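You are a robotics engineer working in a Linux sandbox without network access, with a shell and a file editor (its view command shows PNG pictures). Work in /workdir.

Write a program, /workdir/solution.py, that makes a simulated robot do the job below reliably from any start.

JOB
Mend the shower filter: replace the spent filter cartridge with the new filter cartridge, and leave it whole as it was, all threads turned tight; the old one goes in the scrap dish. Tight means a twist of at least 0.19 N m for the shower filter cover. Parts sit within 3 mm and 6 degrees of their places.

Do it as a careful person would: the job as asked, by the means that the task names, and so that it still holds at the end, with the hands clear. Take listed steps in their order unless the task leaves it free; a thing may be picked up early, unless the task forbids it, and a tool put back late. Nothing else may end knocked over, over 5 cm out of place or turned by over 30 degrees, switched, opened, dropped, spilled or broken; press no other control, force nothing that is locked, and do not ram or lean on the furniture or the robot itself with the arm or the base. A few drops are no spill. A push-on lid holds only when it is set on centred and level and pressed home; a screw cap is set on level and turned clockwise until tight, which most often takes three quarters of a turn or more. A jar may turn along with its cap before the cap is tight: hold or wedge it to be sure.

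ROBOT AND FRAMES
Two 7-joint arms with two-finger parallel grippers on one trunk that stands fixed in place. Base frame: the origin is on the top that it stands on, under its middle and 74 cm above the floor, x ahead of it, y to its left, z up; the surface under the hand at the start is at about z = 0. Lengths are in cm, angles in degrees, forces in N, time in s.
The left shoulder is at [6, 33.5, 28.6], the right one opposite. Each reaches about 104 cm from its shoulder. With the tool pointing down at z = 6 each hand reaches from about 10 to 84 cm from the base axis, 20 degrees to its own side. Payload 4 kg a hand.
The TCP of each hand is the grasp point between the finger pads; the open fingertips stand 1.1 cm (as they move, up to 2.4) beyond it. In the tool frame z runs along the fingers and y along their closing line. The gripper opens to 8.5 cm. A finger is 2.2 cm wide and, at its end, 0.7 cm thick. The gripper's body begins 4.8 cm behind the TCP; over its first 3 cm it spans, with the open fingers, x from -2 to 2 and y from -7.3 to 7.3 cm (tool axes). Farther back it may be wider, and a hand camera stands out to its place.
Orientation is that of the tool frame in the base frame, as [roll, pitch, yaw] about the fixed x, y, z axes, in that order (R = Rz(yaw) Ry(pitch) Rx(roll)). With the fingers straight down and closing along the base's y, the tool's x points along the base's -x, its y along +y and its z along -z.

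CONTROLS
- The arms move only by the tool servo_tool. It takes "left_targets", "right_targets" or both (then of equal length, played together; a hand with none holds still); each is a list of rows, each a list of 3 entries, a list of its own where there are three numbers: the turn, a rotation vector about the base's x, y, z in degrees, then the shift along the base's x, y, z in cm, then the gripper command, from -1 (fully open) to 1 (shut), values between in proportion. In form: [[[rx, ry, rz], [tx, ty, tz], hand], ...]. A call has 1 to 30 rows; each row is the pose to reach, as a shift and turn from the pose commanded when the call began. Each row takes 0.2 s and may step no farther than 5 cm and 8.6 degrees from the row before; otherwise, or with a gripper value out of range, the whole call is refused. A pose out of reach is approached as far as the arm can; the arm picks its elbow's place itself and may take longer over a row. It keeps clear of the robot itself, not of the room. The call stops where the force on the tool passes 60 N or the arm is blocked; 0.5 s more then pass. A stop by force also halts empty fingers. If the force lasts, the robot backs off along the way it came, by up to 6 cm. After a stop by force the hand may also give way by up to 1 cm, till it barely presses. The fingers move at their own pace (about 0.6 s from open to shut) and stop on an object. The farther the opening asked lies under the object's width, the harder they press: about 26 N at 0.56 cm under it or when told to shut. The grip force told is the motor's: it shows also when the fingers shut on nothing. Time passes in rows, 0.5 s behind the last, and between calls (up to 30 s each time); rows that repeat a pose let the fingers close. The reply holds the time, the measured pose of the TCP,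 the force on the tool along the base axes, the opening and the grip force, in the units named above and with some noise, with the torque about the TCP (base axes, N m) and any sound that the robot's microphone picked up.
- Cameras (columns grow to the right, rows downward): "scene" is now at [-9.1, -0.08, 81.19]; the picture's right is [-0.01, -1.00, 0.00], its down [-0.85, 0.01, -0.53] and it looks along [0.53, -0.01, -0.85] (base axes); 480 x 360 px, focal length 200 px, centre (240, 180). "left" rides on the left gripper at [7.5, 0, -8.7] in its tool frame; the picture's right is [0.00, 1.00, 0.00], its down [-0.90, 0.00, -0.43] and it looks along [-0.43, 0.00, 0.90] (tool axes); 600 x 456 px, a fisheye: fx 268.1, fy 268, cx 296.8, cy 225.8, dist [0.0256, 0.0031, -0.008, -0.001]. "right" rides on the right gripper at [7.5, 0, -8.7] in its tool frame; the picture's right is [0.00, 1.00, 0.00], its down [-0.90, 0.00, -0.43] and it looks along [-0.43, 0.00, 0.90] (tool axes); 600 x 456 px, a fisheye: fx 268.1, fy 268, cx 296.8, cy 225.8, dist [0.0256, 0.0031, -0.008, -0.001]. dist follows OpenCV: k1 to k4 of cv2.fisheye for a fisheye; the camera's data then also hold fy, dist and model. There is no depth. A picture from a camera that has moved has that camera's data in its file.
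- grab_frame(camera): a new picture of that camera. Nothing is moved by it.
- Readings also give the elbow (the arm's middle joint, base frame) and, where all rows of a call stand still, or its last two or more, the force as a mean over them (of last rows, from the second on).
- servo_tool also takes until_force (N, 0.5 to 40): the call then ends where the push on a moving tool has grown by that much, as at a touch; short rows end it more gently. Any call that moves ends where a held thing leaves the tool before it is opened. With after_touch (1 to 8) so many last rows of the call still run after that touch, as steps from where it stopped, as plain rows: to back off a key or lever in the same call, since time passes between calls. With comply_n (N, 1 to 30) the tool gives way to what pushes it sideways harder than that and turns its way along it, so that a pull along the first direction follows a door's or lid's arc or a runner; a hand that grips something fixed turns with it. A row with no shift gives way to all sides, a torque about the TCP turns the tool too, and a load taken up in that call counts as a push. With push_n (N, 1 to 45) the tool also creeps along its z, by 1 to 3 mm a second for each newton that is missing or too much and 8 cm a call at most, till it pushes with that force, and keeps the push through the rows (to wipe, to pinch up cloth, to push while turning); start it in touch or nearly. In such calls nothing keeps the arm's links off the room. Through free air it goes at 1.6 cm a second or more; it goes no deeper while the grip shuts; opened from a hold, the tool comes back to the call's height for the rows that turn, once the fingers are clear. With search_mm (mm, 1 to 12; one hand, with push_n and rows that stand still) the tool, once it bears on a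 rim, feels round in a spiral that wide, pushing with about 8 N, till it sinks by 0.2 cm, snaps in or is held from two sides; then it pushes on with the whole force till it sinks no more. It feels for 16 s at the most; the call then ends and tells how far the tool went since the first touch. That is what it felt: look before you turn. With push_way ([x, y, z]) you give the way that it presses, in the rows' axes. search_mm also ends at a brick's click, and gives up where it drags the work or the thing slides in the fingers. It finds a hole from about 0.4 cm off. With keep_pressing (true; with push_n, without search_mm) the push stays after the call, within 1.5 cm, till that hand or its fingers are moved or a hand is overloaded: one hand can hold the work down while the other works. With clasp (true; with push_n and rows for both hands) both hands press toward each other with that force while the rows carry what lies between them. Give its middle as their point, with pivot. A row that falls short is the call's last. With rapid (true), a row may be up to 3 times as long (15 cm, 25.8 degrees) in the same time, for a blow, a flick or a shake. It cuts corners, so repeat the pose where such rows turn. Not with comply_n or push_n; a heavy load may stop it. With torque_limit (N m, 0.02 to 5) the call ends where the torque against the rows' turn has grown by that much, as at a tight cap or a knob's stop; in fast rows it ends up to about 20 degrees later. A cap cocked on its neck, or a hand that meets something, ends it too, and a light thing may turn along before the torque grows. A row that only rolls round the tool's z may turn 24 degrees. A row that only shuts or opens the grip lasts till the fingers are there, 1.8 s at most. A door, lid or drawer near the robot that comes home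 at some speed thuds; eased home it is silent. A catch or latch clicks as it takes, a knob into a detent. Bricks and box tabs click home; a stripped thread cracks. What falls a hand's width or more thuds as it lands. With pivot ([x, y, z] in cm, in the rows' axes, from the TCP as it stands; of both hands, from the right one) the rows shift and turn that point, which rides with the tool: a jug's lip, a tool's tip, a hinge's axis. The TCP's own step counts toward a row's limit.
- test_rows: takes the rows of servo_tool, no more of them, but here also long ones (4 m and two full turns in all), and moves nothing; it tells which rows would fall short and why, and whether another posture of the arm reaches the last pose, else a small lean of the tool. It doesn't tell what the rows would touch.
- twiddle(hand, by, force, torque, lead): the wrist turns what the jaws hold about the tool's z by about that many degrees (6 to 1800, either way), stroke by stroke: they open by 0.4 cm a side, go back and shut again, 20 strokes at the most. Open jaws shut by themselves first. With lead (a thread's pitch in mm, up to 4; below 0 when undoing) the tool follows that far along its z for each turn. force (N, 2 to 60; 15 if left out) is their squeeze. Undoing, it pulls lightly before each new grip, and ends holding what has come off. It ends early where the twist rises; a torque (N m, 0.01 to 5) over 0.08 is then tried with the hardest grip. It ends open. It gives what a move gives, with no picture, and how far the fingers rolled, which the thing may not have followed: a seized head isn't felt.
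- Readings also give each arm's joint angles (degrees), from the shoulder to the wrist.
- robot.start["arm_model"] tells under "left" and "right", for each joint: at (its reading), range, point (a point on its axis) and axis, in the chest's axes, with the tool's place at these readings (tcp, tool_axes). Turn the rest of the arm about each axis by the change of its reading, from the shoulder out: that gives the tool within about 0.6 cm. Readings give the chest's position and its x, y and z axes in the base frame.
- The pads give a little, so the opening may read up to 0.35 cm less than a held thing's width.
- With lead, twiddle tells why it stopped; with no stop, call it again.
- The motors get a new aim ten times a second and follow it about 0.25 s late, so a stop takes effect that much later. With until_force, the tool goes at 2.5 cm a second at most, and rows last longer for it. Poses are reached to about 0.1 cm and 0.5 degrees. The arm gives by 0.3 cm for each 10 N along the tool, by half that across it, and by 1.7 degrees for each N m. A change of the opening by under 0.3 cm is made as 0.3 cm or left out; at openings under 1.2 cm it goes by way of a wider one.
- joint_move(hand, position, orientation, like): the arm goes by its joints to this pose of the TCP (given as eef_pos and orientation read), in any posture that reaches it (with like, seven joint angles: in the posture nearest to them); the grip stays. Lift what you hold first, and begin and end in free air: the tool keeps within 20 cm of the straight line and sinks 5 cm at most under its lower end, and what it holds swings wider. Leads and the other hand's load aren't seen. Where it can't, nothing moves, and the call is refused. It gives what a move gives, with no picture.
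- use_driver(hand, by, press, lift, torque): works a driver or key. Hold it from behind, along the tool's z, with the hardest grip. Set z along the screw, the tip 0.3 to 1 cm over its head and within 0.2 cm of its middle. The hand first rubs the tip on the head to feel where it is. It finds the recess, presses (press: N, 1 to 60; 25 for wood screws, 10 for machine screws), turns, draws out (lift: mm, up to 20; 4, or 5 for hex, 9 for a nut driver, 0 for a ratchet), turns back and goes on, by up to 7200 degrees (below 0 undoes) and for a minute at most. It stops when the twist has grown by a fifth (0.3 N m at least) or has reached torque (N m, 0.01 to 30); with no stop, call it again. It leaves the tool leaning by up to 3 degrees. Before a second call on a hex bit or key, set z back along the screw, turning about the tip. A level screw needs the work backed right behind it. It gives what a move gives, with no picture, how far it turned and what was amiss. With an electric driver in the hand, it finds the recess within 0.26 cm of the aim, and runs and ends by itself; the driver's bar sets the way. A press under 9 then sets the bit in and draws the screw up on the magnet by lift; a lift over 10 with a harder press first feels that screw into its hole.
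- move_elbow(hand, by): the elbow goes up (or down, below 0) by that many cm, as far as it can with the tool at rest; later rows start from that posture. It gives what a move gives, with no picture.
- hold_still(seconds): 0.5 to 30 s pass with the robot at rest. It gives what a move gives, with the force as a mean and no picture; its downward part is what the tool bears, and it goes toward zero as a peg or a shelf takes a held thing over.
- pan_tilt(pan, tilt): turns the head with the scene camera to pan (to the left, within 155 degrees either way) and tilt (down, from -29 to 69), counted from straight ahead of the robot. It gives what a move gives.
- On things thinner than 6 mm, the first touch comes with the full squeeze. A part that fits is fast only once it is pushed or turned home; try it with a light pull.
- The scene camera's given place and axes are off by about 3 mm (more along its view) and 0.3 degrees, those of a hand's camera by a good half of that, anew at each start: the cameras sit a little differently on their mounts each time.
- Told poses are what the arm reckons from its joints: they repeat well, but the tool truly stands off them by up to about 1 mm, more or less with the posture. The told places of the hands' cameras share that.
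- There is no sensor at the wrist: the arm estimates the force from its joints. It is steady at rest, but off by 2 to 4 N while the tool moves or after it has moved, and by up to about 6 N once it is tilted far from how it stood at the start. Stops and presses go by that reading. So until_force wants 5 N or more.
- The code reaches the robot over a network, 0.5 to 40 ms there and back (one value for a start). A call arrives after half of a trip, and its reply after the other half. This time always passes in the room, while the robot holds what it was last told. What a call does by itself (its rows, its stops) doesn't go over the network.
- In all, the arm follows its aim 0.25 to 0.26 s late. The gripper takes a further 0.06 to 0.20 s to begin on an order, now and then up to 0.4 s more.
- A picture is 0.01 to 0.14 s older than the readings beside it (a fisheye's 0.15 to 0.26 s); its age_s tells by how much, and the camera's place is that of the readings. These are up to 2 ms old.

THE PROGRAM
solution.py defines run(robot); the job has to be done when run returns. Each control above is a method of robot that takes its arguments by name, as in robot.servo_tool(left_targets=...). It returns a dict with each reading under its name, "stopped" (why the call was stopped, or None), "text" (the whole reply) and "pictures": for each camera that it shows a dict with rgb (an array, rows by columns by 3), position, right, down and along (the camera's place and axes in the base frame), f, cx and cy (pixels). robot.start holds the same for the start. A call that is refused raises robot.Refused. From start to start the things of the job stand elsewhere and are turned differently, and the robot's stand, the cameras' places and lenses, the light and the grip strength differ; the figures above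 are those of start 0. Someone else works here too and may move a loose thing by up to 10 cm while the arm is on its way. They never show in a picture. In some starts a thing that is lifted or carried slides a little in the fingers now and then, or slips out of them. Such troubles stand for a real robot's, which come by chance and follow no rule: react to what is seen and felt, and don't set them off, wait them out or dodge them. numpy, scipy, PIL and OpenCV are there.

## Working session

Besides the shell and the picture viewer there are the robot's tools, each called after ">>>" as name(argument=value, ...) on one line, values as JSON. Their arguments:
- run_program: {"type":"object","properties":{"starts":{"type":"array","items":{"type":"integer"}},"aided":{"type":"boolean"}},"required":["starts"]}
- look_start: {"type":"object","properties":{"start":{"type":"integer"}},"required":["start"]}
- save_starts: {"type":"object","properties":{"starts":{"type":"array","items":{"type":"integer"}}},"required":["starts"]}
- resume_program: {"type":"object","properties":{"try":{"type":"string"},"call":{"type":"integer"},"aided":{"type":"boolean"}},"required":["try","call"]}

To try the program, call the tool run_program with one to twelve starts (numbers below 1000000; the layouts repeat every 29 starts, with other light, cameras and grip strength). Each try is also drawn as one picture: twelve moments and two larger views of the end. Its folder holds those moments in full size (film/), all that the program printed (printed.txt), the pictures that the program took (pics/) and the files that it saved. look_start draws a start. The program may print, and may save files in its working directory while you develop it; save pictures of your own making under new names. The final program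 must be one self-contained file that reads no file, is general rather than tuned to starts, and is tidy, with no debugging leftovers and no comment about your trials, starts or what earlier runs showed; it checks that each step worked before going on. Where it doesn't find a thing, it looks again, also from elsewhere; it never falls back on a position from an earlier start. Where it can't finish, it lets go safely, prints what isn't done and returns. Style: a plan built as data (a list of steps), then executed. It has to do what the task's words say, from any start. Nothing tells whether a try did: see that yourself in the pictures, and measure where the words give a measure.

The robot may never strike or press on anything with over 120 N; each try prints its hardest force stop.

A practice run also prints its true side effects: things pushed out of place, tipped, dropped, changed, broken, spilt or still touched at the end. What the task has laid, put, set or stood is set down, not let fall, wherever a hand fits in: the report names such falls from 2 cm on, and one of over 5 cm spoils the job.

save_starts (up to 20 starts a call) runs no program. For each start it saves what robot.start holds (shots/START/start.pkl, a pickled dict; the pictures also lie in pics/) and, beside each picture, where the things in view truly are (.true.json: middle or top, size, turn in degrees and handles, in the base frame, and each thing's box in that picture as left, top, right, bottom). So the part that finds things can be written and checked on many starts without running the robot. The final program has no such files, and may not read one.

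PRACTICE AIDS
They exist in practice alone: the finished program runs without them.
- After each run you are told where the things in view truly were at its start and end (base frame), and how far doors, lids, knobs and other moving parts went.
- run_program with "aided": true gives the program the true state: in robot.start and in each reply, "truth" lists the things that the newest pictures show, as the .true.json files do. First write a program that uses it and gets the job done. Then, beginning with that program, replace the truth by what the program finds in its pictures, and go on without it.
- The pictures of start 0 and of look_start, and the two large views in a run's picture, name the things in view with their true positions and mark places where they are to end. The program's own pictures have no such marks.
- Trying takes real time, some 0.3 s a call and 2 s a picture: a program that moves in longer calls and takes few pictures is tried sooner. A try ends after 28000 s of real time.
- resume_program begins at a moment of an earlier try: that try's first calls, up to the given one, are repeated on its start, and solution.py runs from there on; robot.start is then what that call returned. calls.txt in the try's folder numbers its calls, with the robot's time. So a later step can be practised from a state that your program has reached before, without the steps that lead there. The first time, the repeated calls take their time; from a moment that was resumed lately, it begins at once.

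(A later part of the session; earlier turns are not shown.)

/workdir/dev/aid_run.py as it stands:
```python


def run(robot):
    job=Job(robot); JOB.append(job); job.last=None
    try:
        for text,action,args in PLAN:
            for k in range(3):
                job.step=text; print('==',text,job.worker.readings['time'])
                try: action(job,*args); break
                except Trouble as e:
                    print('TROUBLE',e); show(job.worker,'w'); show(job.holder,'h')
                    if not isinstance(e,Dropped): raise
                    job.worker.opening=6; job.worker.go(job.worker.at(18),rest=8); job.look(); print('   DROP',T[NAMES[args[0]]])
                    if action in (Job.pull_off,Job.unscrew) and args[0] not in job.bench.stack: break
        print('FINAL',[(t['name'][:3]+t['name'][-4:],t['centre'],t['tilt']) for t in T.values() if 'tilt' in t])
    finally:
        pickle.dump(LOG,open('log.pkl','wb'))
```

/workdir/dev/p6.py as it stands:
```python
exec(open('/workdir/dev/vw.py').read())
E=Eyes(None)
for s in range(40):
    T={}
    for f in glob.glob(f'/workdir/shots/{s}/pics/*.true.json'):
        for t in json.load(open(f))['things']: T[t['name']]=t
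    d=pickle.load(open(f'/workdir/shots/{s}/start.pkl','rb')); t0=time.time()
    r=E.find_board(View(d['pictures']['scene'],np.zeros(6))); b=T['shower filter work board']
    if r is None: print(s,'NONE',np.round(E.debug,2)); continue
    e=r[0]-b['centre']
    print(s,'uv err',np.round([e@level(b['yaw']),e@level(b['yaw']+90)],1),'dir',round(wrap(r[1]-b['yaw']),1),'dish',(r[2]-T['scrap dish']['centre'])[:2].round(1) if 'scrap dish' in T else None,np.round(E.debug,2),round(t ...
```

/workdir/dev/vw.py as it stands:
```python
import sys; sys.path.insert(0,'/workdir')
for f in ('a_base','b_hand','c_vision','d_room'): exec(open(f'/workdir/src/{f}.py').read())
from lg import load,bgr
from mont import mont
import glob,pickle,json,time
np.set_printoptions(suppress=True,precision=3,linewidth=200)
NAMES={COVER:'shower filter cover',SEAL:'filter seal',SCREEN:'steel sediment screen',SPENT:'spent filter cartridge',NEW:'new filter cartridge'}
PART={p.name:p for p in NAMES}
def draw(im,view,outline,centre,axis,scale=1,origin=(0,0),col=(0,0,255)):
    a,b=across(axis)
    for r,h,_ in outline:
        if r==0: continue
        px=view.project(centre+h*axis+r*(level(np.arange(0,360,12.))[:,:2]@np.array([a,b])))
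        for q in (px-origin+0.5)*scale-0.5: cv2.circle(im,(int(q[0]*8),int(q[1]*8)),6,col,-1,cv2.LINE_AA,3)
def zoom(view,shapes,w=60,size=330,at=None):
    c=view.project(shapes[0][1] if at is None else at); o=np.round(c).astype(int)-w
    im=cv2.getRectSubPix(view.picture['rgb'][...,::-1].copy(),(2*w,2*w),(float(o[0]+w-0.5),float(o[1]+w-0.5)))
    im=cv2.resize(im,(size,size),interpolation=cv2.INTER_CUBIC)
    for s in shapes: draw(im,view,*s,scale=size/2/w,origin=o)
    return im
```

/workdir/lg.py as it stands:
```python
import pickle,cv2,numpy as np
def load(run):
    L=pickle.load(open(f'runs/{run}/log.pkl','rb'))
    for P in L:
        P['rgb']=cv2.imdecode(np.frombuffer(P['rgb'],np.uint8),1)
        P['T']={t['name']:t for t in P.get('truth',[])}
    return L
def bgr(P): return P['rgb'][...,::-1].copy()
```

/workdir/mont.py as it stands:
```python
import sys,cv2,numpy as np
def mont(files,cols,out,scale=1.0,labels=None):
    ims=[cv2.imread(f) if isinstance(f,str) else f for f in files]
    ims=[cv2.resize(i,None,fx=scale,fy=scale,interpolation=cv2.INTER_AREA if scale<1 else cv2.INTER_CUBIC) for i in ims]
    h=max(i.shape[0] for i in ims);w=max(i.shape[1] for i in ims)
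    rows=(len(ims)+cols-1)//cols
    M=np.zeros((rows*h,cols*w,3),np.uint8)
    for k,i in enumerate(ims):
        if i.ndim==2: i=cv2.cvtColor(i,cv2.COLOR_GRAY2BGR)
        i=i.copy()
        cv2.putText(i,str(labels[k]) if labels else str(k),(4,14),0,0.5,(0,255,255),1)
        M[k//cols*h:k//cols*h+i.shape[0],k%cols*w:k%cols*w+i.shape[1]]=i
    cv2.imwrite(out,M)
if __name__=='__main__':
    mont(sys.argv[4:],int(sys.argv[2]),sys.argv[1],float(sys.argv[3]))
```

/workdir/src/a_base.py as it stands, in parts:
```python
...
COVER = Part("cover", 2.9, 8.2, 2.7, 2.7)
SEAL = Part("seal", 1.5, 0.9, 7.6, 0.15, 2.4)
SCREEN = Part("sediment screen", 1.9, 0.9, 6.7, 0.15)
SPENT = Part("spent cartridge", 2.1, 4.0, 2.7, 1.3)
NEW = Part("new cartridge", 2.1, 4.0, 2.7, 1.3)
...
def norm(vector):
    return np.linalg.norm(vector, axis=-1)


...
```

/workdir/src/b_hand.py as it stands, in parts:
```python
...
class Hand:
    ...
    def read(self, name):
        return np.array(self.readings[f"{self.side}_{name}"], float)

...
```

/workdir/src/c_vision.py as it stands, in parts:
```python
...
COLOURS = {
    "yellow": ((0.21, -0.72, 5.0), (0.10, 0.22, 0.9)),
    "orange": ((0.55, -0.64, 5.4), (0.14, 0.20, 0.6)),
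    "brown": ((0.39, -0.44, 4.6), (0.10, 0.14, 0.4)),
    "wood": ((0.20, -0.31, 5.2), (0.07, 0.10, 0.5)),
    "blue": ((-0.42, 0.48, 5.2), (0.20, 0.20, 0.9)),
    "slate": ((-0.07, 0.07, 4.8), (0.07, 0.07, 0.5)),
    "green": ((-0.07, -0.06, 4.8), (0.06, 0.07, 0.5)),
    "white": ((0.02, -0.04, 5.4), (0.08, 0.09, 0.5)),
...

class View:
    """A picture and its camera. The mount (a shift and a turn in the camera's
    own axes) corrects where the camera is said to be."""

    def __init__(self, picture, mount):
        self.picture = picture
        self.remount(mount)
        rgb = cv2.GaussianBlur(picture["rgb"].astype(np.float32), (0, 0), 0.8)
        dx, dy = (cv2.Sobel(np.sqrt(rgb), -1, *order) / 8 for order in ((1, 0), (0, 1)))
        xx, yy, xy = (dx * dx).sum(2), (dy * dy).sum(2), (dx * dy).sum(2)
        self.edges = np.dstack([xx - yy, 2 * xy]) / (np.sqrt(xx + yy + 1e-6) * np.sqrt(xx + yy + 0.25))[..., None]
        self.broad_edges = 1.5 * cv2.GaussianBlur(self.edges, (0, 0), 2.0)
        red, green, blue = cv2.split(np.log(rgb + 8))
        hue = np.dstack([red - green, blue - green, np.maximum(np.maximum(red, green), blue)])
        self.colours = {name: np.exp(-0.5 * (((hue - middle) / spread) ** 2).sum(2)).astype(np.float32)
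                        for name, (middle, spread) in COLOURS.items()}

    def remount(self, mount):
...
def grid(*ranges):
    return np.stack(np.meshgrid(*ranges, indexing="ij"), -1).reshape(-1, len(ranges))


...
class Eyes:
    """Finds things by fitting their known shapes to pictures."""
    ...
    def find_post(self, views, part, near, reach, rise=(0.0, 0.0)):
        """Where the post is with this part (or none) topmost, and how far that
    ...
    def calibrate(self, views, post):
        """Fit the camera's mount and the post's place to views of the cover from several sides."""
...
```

View /workdir/v/a.png

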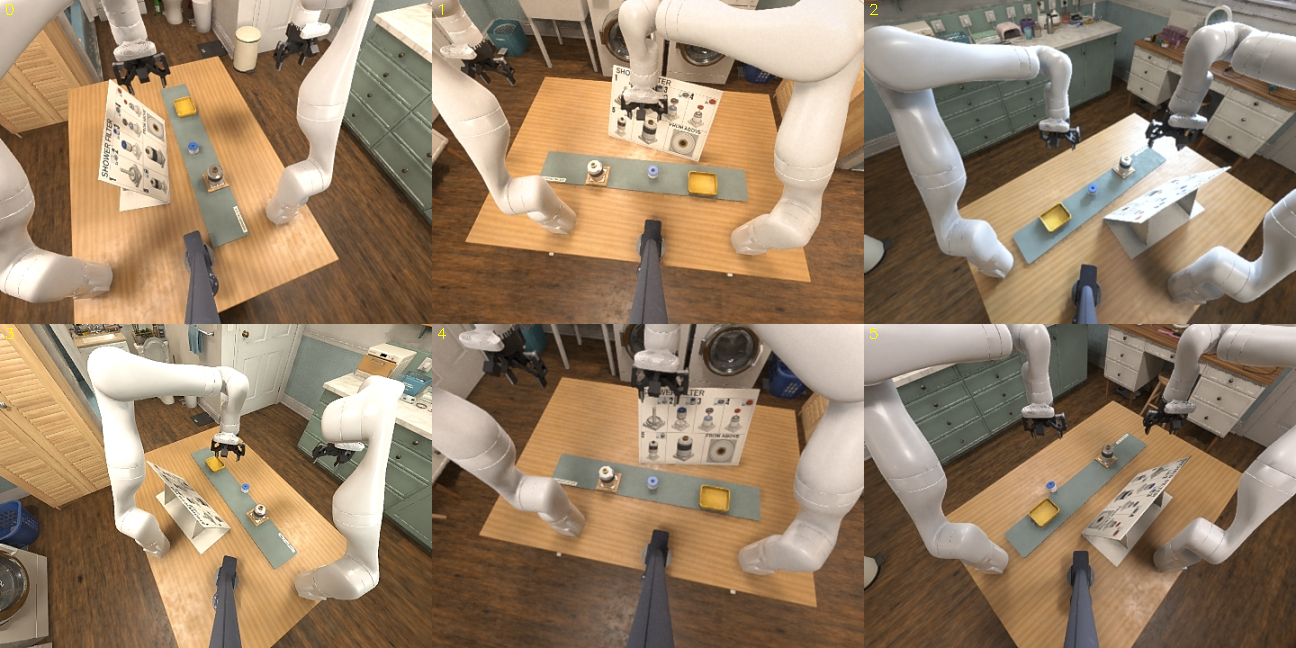

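```bash
cd /workdir && python - <<'E'
s=open('src/c_vision.py').read()
s=s.replace('''        self.colours = {name: np.exp(-0.5 * (((hue - middle) / spread) ** 2).sum(2)).astype(np.float32)
                        for name, (middle, spread) in COLOURS.items()}
''','''        hue -= colour_cast(hue)
        self.colours = {name: resemblance(hue, name) for name in COLOURS}
''')
s=s.replace('''class View:
''','''def resemblance(hue, name):
    middle, spread = np.array(COLOURS[name], np.float32)
    return np.exp(-0.5 * (((hue - middle) / spread) ** 2).sum(-1))


def colour_cast(hue):
    """The tint that best explains a picture of mostly table, board and white things."""
    casts = grid(*[np.arange(-0.12, 0.121, 0.02)] * 2, [0]).astype(np.float32)
    pixels = hue[::10, ::10].reshape(-1, 3) - casts[:, None]
    fit = np.log(0.2 + sum(resemblance(pixels, name) for name in ("wood", "green", "white"))).mean(1)
    self_debug.append(casts[np.argmax(fit - 3 * norm(casts) ** 2)])
    return casts[np.argmax(fit - 3 * norm(casts) ** 2)]
self_debug = []

class View:
''')
s=s.replace('"wood": ((0.20, -0.31, 5.2), (0.07, 0.10, 0.5))','"wood": ((0.21, -0.32, 5.3), (0.06, 0.09, 0.45))').replace('"green": ((-0.07, -0.06, 4.8), (0.06, 0.07, 0.5))','"green": ((-0.065, -0.06, 4.9), (0.045, 0.05, 0.5))')
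open('src/c_vision.py','w').write(s)
E
sed -i 's/round(time.time()-t0,1))/self_debug[-1])/' dev/p6.py; python dev/p6.py
cat > dev/p8.py <<'E'
exec(open('/workdir/dev/vw.py').read())
M=pickle.load(open('v/mounts.pkl','rb'))
for run in list(M)[:12]:
    L=load(run); self_debug.clear(); t0=time.time()
    for P in L[::2]: View(P,M[run])
    a=np.array(self_debug)[:,:2]; print(run,a.mean(0),a.std(0),round((time.time()-t0)/len(a),2))
E
python dev/p8.py
```

```text
0 uv err [-0.2  0.6] dir -0.2 dish [-1.  -0.9] [0.39 0.74] [0. 0. 0.]
1 NONE [0.18 0.65]
2 uv err [-0.1 -0.1] dir -0.2 dish [-1.3 -0.9] [0.51 0.64] [0.02 0.   0.  ]
3 uv err [ 0.2 -0.3] dir 0.0 dish [-1.  -1.1] [0.46 0.51] [0. 0. 0.]
4 uv err [ 0.5 -0.2] dir 0.1 dish [-0.7 -0.6] [0.48 0.6 ] [0. 0. 0.]
5 uv err [-0.1 -0.3] dir 0.1 dish [ 0.  -0.1] [0.49 0.78] [ 0.   -0.04  0.  ]
6 uv err [ 0.6 -0.6] dir -0.2 dish [-0.4  0. ] [0.41 0.8 ] [0. 0. 0.]
7 uv err [ 0.6 -0.1] dir -0.1 dish [-0.7  0.3] [0.38 0.74] [0. 0. 0.]
8 uv err [1.2 0.5] dir -0.1 dish [-0.7  1. ] [0.49 0.79] [0.04 0.   0.  ]
9 uv err [-0.6 -0.8] dir 0.5 dish [ 0.1 -0.4] [0.57 0.84] [ 0.04 -0.02  0.  ]
10 uv err [-0.4 -0.1] dir -0.3 dish [0.  0.1] [0.49 0.73] [ 0.06 -0.02  0.  ]
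11 uv err [ 0.5 -1.1] dir -0.1 dish [0.3 0.9] [0.51 0.8 ] [0.02 0.   0.  ]
12 uv err [-0.3 -0.6] dir 0.0 dish [-0.2 -0.3] [0.53 0.73] [0. 0. 0.]
13 uv err [ 0.1 -0.3] dir -0.3 dish [-0.2 -0.4] [0.49 0.6 ] [0.02 0.   0.  ]
14 uv err [0.1 0.3] dir 0.1 dish [-0.2  0.3] [0.45 0.65] [-0.06  0.08  0.  ]
15 uv err [0.3 0.7] dir -0.2 dish [ 0.6 -0.4] [0.45 0.77] [ 0.06 -0.02  0.  ]
16 uv err [-0.7  0.5] dir -0.0 dish [0.4 0.8] [0.4  0.72] [0.02 0.02 0.  ]
17 uv err [0.4 0. ] dir -0.1 dish [-0.1  0.5] [0.44 0.72] [ 0.04 -0.02  0.  ]
18 uv err [ 0.  -0.2] dir 0.4 dish [-0.7 -0.4] [0.43 0.76] [ 0.04 -0.06  0.  ]
19 uv err [-0.6  0.3] dir -0.1 dish [0.5 0.5] [0.53 0.88] [ 0.08 -0.04  0.  ]
20 uv err [0.9 0.1] dir 0.1 dish [-0.8  0.3] [0.43 0.67] [0.06 0.   0.  ]
21 uv err [-0.3 -0.4] dir 0.4 dish [-0.4 -0.4] [0.44 0.69] [ 0.04 -0.06  0.  ]
22 uv err [ 0.7 -0.4] dir -0.2 dish [-0.1 -0.2] [0.49 0.63] [ 0.   -0.02  0.  ]
23 uv err [-0.1  0.2] dir -0.1 dish [-1.3  0.5] [0.45 0.65] [0.02 0.04 0.  ]
24 uv err [ 0.5 -0.7] dir 0.2 dish [-1.1  0.3] [0.5  0.76] [0. 0. 0.]
25 uv err [1. 0.] dir 0.5 dish [-0.3  0.4] [0.54 0.59] [ 0.06 -0.06  0.  ]
26 uv err [0.6 0.2] dir -0.2 dish [-0.5  0.6] [0.41 0.44] [ 0.04 -0.02  0.  ]
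27 uv err [-1.2 -0.9] dir -0.1 dish [-0.7  0.6] [0.47 0.83] [0. 0. 0.]
28 uv err [-0.8 -0.3] dir -0.6 dish [-1.6 -0.4] [0.4  0.54] [0.02 0.   0.  ]
29 uv err [0.1 0. ] dir 0.5 dish [-0.8 -0.3] [0.36 0.71] [0.02 0.02 0.  ]
30 uv err [ 0.5 -0.3] dir 0.6 dish [-1.1 -0.1] [0.54 0.69] [ 0.06 -0.08  0.  ]
31 uv err [ 0.9 -0.5] dir -0.1 dish [ 0.4 -0.3] [0.55 0.67] [ 0.   -0.04  0.  ]
32 uv err [ 0.5 -0.4] dir -0.0 dish [-0.7 -0.7] [0.48 0.53] [ 0.04 -0.06  0.  ]
33 uv err [-0.2 -0.5] dir -0.3 dish [-0.2 -0.9] [0.36 0.49] [0.06 0.   0.  ]
34 uv err [-0.1 -0.1] dir 0.2 dish [-0.4  0.1] [0.42 0.71] [-0.04  0.02  0.  ]
35 uv err [-0.   0.4] dir -0.1 dish [ 0.3 -0.1] [0.47 0.79] [ 0.06 -0.04  0.  ]
36 uv err [ 0.2 -0.9] dir 0.4 dish [-0.2  0.1] [0.45 0.69] [ 0.02 -0.04  0.  ]
37 uv err [ 1.1 -0.5] dir 0.2 dish [-0.2  0.2] [0.48 0.78] [ 0.06 -0.04  0.  ]
38 uv err [ 0.4 -0.7] dir -0.1 dish [-0.4  0.3] [0.44 0.81] [ 0.02 -0.02  0.  ]
39 uv err [-1.5 -0.1] dir 0.2 dish [-0.2  1. ] [0.45 0.81] [ 0.1  -0.08  0.  ]
029_start1 [-0.06  0.08] [0. 0.] 0.15
029_start13 [0. 0.] [0. 0.] 0.14
029_start14 [0.021 0.021] [0.005 0.005] 0.14
029_start15 [-0.001 -0.025] [0.005 0.009] 0.16
029_start16 [ 0.017 -0.006] [0.007 0.009] 0.15
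029_start2 [-0.01   0.002] [0.01  0.006] 0.15
029_start20 [ 0.    -0.019] [0.    0.005] 0.15
029_start23 [-0.019  0.039] [0.004 0.004] 0.14
029_start24 [ 0.005 -0.045] [0.009 0.009] 0.14
029_start4 [ 0.041 -0.056] [0.009 0.008] 0.15
029_start8 [ 0.004 -0.001] [0.008 0.004] 0.15
029_start9 [0.02  0.002] [0.    0.006] 0.14
```

```bash
cd /workdir && python - <<'E'
s=open('src/c_vision.py').read()
s=s.replace("pixels = hue[::10, ::10].reshape(-1, 3) - casts[:, None]","pixels = hue[60:-60:8, 90:-90:8].reshape(-1, 3) - casts[:, None]").replace("fit - 3 * norm(casts) ** 2","fit - norm(casts) ** 2")
open('src/c_vision.py','w').write(s)
E
python dev/p6.py | awk '{print $1,$(NF-5),$(NF-4),$(NF-3),$(NF-2),$(NF-1),$NF}' | paste - - - | column -t | cut -c1-200; python dev/p8.py
cat > dev/p9.py <<'E'
exec(open('/workdir/dev/vw.py').read())
# post finding
M=pickle.load(open('v/mounts.pkl','rb')); E=Eyes(None); R={}; bad=[]
for run in M:
    L=load(run); C=[P for P in L if P['tag']=='calibrate']; E.mount=np.zeros(6)
    c0=np.array(C[0]['T']['shower filter base']['centre']); post=E.calibrate([View(P,E.mount) for P in C],c0); off=post-c0*[1,1,0]
    for i,P in enumerate(L):
        if P['tag'] not in('unscrew','pull_off','fit','press_home','tighten') or 'shower filter base' not in P['T']: continue
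        b=np.array(P['T']['shower filter base']['centre'])*[1,1,0]+off
        if P['held'] and norm((P['tcp']-b)[:2])<3: continue
        top=PART[P['stack'][-1]] if P['stack'] else None
        v=View(P,E.mount); p,_,s=E.find_post([v],top,b+[0.3,-0.2,0],1.0)
        wrong={o.name if o else 'bare':E.find_post([v],o,b,1.0)[2] for o in (COVER,SEAL,SCREEN,NEW,SPENT,None) if o is not top} if i%3==0 else {}
        k=top.name if top else 'bare'; R.setdefault(k,[]).append((norm(p-b),s,wrong,run,i))
        if norm(p-b)>0.16 or s<0.5: bad.append((run,i,k,P['tag'],(p-b).round(2),round(s,2)))
for k,r in R.items():
    print(k,len(r),'err',np.percentile([x[0] for x in r],[50,90,100]),'score',np.percentile([x[1] for x in r],[0,10,50]),'wrong max',{o:round(float(max(x[2][o] for x in r if o in x[2])),2) for o in {o for x in r for o in x[2]}})
for b in bad: print(b)
E
time python dev/p9.py
```

```text
029_start1 [-0.07  0.08] [0.01 0.  ] 0.13
029_start13 [0.    0.004] [0.    0.008] 0.13
029_start14 [0.017 0.027] [0.008 0.01 ] 0.14
029_start15 [-0.013 -0.022] [0.009 0.008] 0.15
029_start16 [0.013 0.004] [0.009 0.008] 0.14
029_start2 [-0.017  0.014] [0.008 0.009] 0.13
029_start20 [-0.003 -0.01 ] [0.007 0.01 ] 0.14
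029_start23 [-0.022  0.042] [0.006 0.006] 0.13
029_start24 [ 0.001 -0.041] [0.004 0.005] 0.12
029_start4 [ 0.036 -0.054] [0.008 0.009] 0.12
029_start8 [0.002 0.003] [0.006 0.01 ] 0.15
029_start9 [0.017 0.016] [0.007 0.008] 0.13
cover 22 err [0.055 0.092 0.159] score [0.519 0.563 0.658] wrong max {'spent cartridge': 0.28, 'new cartridge': 0.2, 'seal': 0.23, 'bare': 0.36, 'sediment screen': 0.38}
seal 62 err [0.069 0.127 1.792] score [0.169 0.745 0.867] wrong max {'spent cartridge': 0.51, 'new cartridge': 0.48, 'cover': 0.63, 'bare': 0.73, 'sediment screen': 0.46}
sediment screen 58 err [0.06  0.133 0.232] score [0.626 0.651 0.72 ] wrong max {'spent cartridge': 0.67, 'new cartridge': 0.49, 'seal': 0.34, 'cover': 0.37, 'bare': 0.68}
spent cartridge 24 err [0.058 0.124 0.171] score [0.674 0.737 0.773] wrong max {'new cartridge': 0.42, 'seal': 0.28, 'cover': 0.27, 'bare': 0.64, 'sediment screen': 0.54}
bare 12 err [0.045 0.068 0.137] score [0.768 0.773 0.85 ] wrong max {'spent cartridge': 0.52, 'new cartridge': 0.3, 'seal': 0.32, 'cover': 0.41, 'sediment screen': 0.7}
new cartridge 36 err [0.074 0.146 0.196] score [0.637 0.762 0.797] wrong max {}
('029_start13', 9, 'seal', 'pull_off', array([ 0.34, -1.76,  0.  ]), np.float64(0.17))
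('029_start14', 32, 'new cartridge', 'press_home', array([ 0.11, -0.11,  0.  ]), np.float64(0.78))
('029_start16', 49, 'seal', 'fit', array([0.13, 0.09, 0.  ]), np.float64(0.87))
('029_start2', 37, 'sediment screen', 'press_home', array([0.15, 0.17, 0.  ]), np.float64(0.7))
('029_start2', 44, 'seal', 'fit', array([-0.07, -0.19,  0.  ]), np.float64(0.74))
('029_start24', 21, 'spent cartridge', 'pull_off', array([ 0.17, -0.03,  0.  ]), np.float64(0.75))
('029_start24', 40, 'sediment screen', 'press_home', array([ 0.15, -0.07,  0.  ]), np.float64(0.7))
('029_start24', 47, 'seal', 'fit', array([0.2 , 0.08, 0.  ]), np.float64(0.82))
('029_start24', 48, 'seal', 'press_home', array([0.18, 0.12, 0.  ]), np.float64(0.82))
('029_start4', 17, 'spent cartridge', 'pull_off', array([0.08, 0.15, 0.  ]), np.float64(0.79))
('029_start4', 37, 'sediment screen', 'press_home', array([0.11, 0.19, 0.  ]), np.float64(0.67))
('029_start8', 13, 'sediment screen', 'pull_off', array([ 0.  , -0.17,  0.  ]), np.float64(0.69))
('025_start6', 28, 'new cartridge', 'fit', array([-0.11,  0.12,  0.  ]), np.float64(0.64))
('025_start6', 29, 'new cartridge', 'press_home', array([-0.14,  0.14,  0.  ]), np.float64(0.66))bash: column: command not found
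awk: cmd. line:1: (FILENAME=- FNR=2) fatal: attempt to access field -1

real	1m6.702s
user	1m6.384s
sys	0m0.407s
```

```bash
cd /workdir && ls && cat build.sh && cat src/a_base.py && cat src/b_hand.py
```

```text
build.sh
dev
lay2.py
layouts.py
lg.py
mont.py
pics
runs
shots
solution.py
src
start0
v
#!/bin/bash
cd /workdir
if [ "$1" = aid ]; then cat src/a_base.py src/b_hand.py dev/aid_eyes.py src/d_room.py src/e_job.py dev/aid_run.py > solution.py; fi
if [ "$1" = res ]; then cat src/a_base.py src/b_hand.py dev/aid_eyes.py src/d_room.py src/e_job.py dev/res_head.py $2 > solution.py; fi
"""Replace the cartridge of the shower filter.

One hand, the worker, moves the parts. The other, the holder, keeps the loose
base down while a part is pulled off its post. Lengths are in cm, angles in
degrees and forces in N, in the robot's base frame unless said otherwise.
"""
from dataclasses import dataclass

import cv2
import numpy as np
from scipy.optimize import least_squares
from scipy.spatial.transform import Rotation

UP = np.array([0.0, 0.0, 1.0])

BOARD_LENGTH, BOARD_WIDTH, BOARD_TOP = 84.0, 14.0, 0.9
NEST_TOP, FLANGE_RADIUS, POST_TOP = 1.8, 2.9, 8.7
DISH_FLOOR, DISH_RIM = 1.3, 3.4
LEAFLET_FOOT, LEAFLET_HALF_WIDTH, LEAFLET_TOP = 8.5, 37.0, 27.0
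THREAD_ANGLE, THREAD_RISE = 1080.0, 0.6


@dataclass(frozen=True)
class Part:
    """A round part: seat is the height of its foot in the filter, bite that of
    the fingertips above its foot when it is gripped, and squeeze the opening
    asked for then (a soft part has to stay round)."""
    name: str
    radius: float
    height: float
    seat: float
    bite: float
    squeeze: float = 0.0


COVER = Part("cover", 2.9, 8.2, 2.7, 2.7)
SEAL = Part("seal", 1.5, 0.9, 7.6, 0.15, 2.4)
SCREEN = Part("sediment screen", 1.9, 0.9, 6.7, 0.15)
SPENT = Part("spent cartridge", 2.1, 4.0, 2.7, 1.3)
NEW = Part("new cartridge", 2.1, 4.0, 2.7, 1.3)


@dataclass
class Pose:
    """The middle of a part and the direction from its foot to its top."""
    centre: np.ndarray
    axis: np.ndarray

    @property
    def tilt(self):
        return np.degrees(np.arccos(min(1.0, abs(self.axis[2]))))


class Trouble(Exception):
    """A step did not work."""


class Dropped(Trouble):
    """The part has left the fingers."""


def wrap(angle):
    return (angle + 180.0) % 360.0 - 180.0


def norm(vector):
    return np.linalg.norm(vector, axis=-1)


def unit(vector):
    return vector / np.maximum(norm(vector), 1e-9)[..., None]


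def level(angle):
    """The horizontal unit vector at this bearing."""
    angle = np.radians(angle)
    return np.stack([np.cos(angle), np.sin(angle), 0 * angle], -1)


def bearing(vector):
    return np.degrees(np.arctan2(vector[..., 1], vector[..., 0]))


def at_height(point, z):
    return np.array([point[0], point[1], z], float)


def upright(part, point, foot):
    return Pose(at_height(point, foot + part.height / 2), UP)


def pitch_of(pose):
    """How far a held part's top is tipped toward the camera; the pose is in the tool's axes."""
    return np.degrees(np.arctan2(pose.axis[0], -pose.axis[2]))


def across(axis):
    """Two unit vectors at right angles to the axis and to each other."""
    first = unit(np.cross(axis, [0.6, 0.7, 0.39]))
    return first, np.cross(axis, first)


def rim_points(part, pose):
    """Points round both ends of a part."""
    first, second = across(pose.axis)
    circle = level(np.arange(0, 360, 30.0))[:, :2] @ np.array([first, second]) * part.radius
    return np.vstack([pose.centre + circle + end * part.height / 2 * pose.axis for end in (-1, 1)])


# ---------------------------------------------------------------- the hands

def stance(position, heading, lean=(0.0, 0.0)):
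    """A tool pose: the TCP, the bearing of the camera's side with the fingers
    down (not wrapped, so it also tells how the wrist is wound), and a lean
    about the base's x and y."""
    return np.array([*position, heading, *lean[:2]], float)


def turn_of(stances):
    zero = np.zeros_like(stances[..., 3])
    lean = Rotation.from_rotvec(np.stack([stances[..., 4], stances[..., 5], zero], -1), degrees=True)
    return lean * Rotation.from_euler("xz", np.stack([zero + 180, stances[..., 3]], -1), degrees=True)


def lean_to(direction, angle):
    """The lean that tips the wrist toward a horizontal direction."""
    return angle * np.cross(UP, direction)


def tip_reach(gap):
    """How far the fingertips stand beyond the TCP."""
    return 1.1 + 5.715 * (np.sqrt(1 - (gap / 11.43 - 0.103) ** 2) - 0.768)


def hand_outline(gap):
    """Balls (x, y, z, radius; tool frame) round the hand, its camera and the camera's view."""
    tip, side = tip_reach(gap), gap / 2
    finger = np.array([(0.7, side + 0.4, tip - 0.4, 0.4), (-0.7, side + 0.4, tip - 0.4, 0.4),
                       (0, side + 0.8, tip - 2.4, 1.2), (0, side + 1.8, tip - 4.6, 1.7),
                       (0, 5.3, -6.6, 2.0), (0, 2.0, -6.8, 2.0)])
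    body = [(0, 0, -12, 4.2), (0, 0, -18, 5), (0, 0, -24, 5), (0, 0, -31, 5),
            (7.5, 0, -10, 2.5), (4.5, 0, -4.5, 0.8)]
    return np.vstack([finger, finger * [1, -1, 1, 1], body])


class Hand:
    """One arm. It keeps the stance last commanded, since rows count from that."""
    WRIST = 31.0

    def __init__(self, robot, side, readings):
        self.robot, self.side, self.readings = robot, side, readings
        model = robot.start["arm_model"][side]
        self.shoulder = np.add(robot.start["chest position"], model["point"][1])
        self.roll_sign = np.sign(model["axis"][6][2])
        self.opening = self.gap
        self.aim = stance(self.position, self.radial(self.position) + self.wound)
        self.sync()

    def read(self, name):
        return np.array(self.readings[f"{self.side}_{name}"], float)

    @property
    def position(self):
        return self.read("eef_pos")

    @property
    def turn(self):
        return Rotation.from_euler("xyz", self.read("orientation"), degrees=True)

    @property
    def gap(self):
        return float(self.read("finger_gap"))

    @property
    def wound(self):
        """How far the wrist's roll has taken the heading from the arm's own direction."""
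        return self.roll_sign * self.read("joint angles")[6]

    def radial(self, point):
        return bearing(point - self.shoulder)

    def sync(self):
        """Take the measured pose as the commanded one."""
        back = -self.turn.apply(UP)
        lean = lean_to(unit(back * [1, 1, 0]), np.degrees(np.arccos(min(1.0, back[2]))))
        ahead = (Rotation.from_rotvec(-lean, degrees=True) * self.turn).apply([1, 0, 0])
        self.aim = stance(self.position, self.aim[3] + wrap(bearing(ahead) - self.aim[3]), lean)

    def rows(self, stances):
        turns = (turn_of(stances) * turn_of(self.aim).inv()).as_rotvec(degrees=True)
        grip = float(np.clip(1 - self.opening / 4.25, -1, 1))
        return [[turn.tolist(), (q[:3] - self.aim[:3]).tolist(), grip] for turn, q in zip(turns, stances)]

    def line(self, corners, step, spin):
        """Stances at even steps from the present aim through the corners."""
        corners = np.vstack([self.aim, corners])
        change = np.diff(corners, axis=0)
        effort = np.maximum(norm(change[:, :3]) / step, (abs(change[:, 3]) + norm(change[:, 4:])) / spin)
        marks = np.r_[0, np.cumsum(effort + 1e-6)]
        stops = np.linspace(0, marks[-1], int(np.ceil(marks[-1])) + 1)[1:]
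        return np.stack([np.interp(stops, marks, column) for column in corners.T], -1)

    def go(self, corners, step=4.0, spin=8.0, rest=1, pressing=False, **options):
        """Move through the stances; False if the hand was stopped or fell short."""
        path = self.line(corners, step, spin)
        path = np.vstack([path] + [path[-1]] * rest)
        for part in np.array_split(path, -(-len(path) // 30)):
            reply = self.robot.servo_tool(**{f"{self.side}_targets": self.rows(part)}, **options)
            self.readings.update(reply)
            before, self.aim = self.aim, part[-1].copy()
            lag = norm(self.position - self.aim[:3])
            twist = np.degrees((self.turn * turn_of(self.aim).inv()).magnitude())
            if reply["stopped"] or (not pressing and (lag > 0.7 or twist > 5)):
                if abs(self.aim[3] - before[3]) > 90:
                    self.aim[3] = self.radial(self.position) + self.wound
                self.sync()
                return False
        return True

    def reach(self, corners, **options):
        if not self.go(corners, **options):
            raise Trouble(f"the {self.side} hand did not get where it was sent")

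    def shifted(self, shift, roll=0.0):
        return self.aim + stance(shift, roll)

    def at(self, z):
        return np.r_[self.aim[:2], z, self.aim[3:]]

    def settle(self, target, **options):
        """Reach the stance and take out what friction leaves of the error."""
        self.reach(target, **options)
        for _ in range(2):
            error = target[:3] - self.position
            if norm(error[:2]) < 0.05 and abs(error[2]) < 0.08:
                return
            self.reach(self.shifted(0.8 * error))

    def grip(self, opening):
        self.opening = opening
        self.go(self.aim, rest=0, pressing=True)

    def feel_down(self, lowest, expected):
        """Sink until something bears the hand; False if nothing does. A stop
        above the expected height is tried again, as the force reading drifts."""
        for _ in range(6):
            if self.go(self.at(lowest), step=0.35, rest=0, until_force=5):
                return False
            touch = self.position[2]
            if touch < expected + 0.25:
                return True
            self.go(self.at(touch - 0.4), pressing=True)
            if self.position[2] > touch - 0.13:
                self.go(self.at(touch), pressing=True)
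                return True
        return True

    def can_reach(self, corners):
        rows = self.rows(self.line(corners, 15.0, 45.0))
        reply = self.robot.test_rows(**{f"{self.side}_targets": rows})
        return "fall short" not in reply["text"]

    def strain(self, stances):
        """A cost that grows as stances near the limits of the arm's reach and the wrist's roll."""
        wrist = stances[..., :3] - self.WRIST * turn_of(stances).apply(UP)
        span = norm(wrist - self.shoulder)
        roll = abs(stances[..., 3] - self.radial(wrist))
        return np.maximum(0, 29 - span) + np.maximum(0, span - 68.5) + np.maximum(0, roll - 135) / 10

    def unwound(self, heading, point):
        """The heading that points the same way with the wrist wound least."""
        radial = self.radial(point)
        return radial + wrap(heading - radial)

    def lean_for(self, position):
        """The least lean with which the hand reaches a position from above."""
        outward = unit((position - self.shoulder) * [1, 1, 0])
        for angle in sorted(np.arange(-30.0, 31.0), key=abs):
            wrist = position + self.WRIST * (np.sin(np.radians(angle)) * outward + np.cos(np.radians(angle)) * UP)
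            if 27.5 < norm(wrist - self.shoulder) < 70.5:
                return lean_to(outward, angle)
        return np.zeros(3)
```

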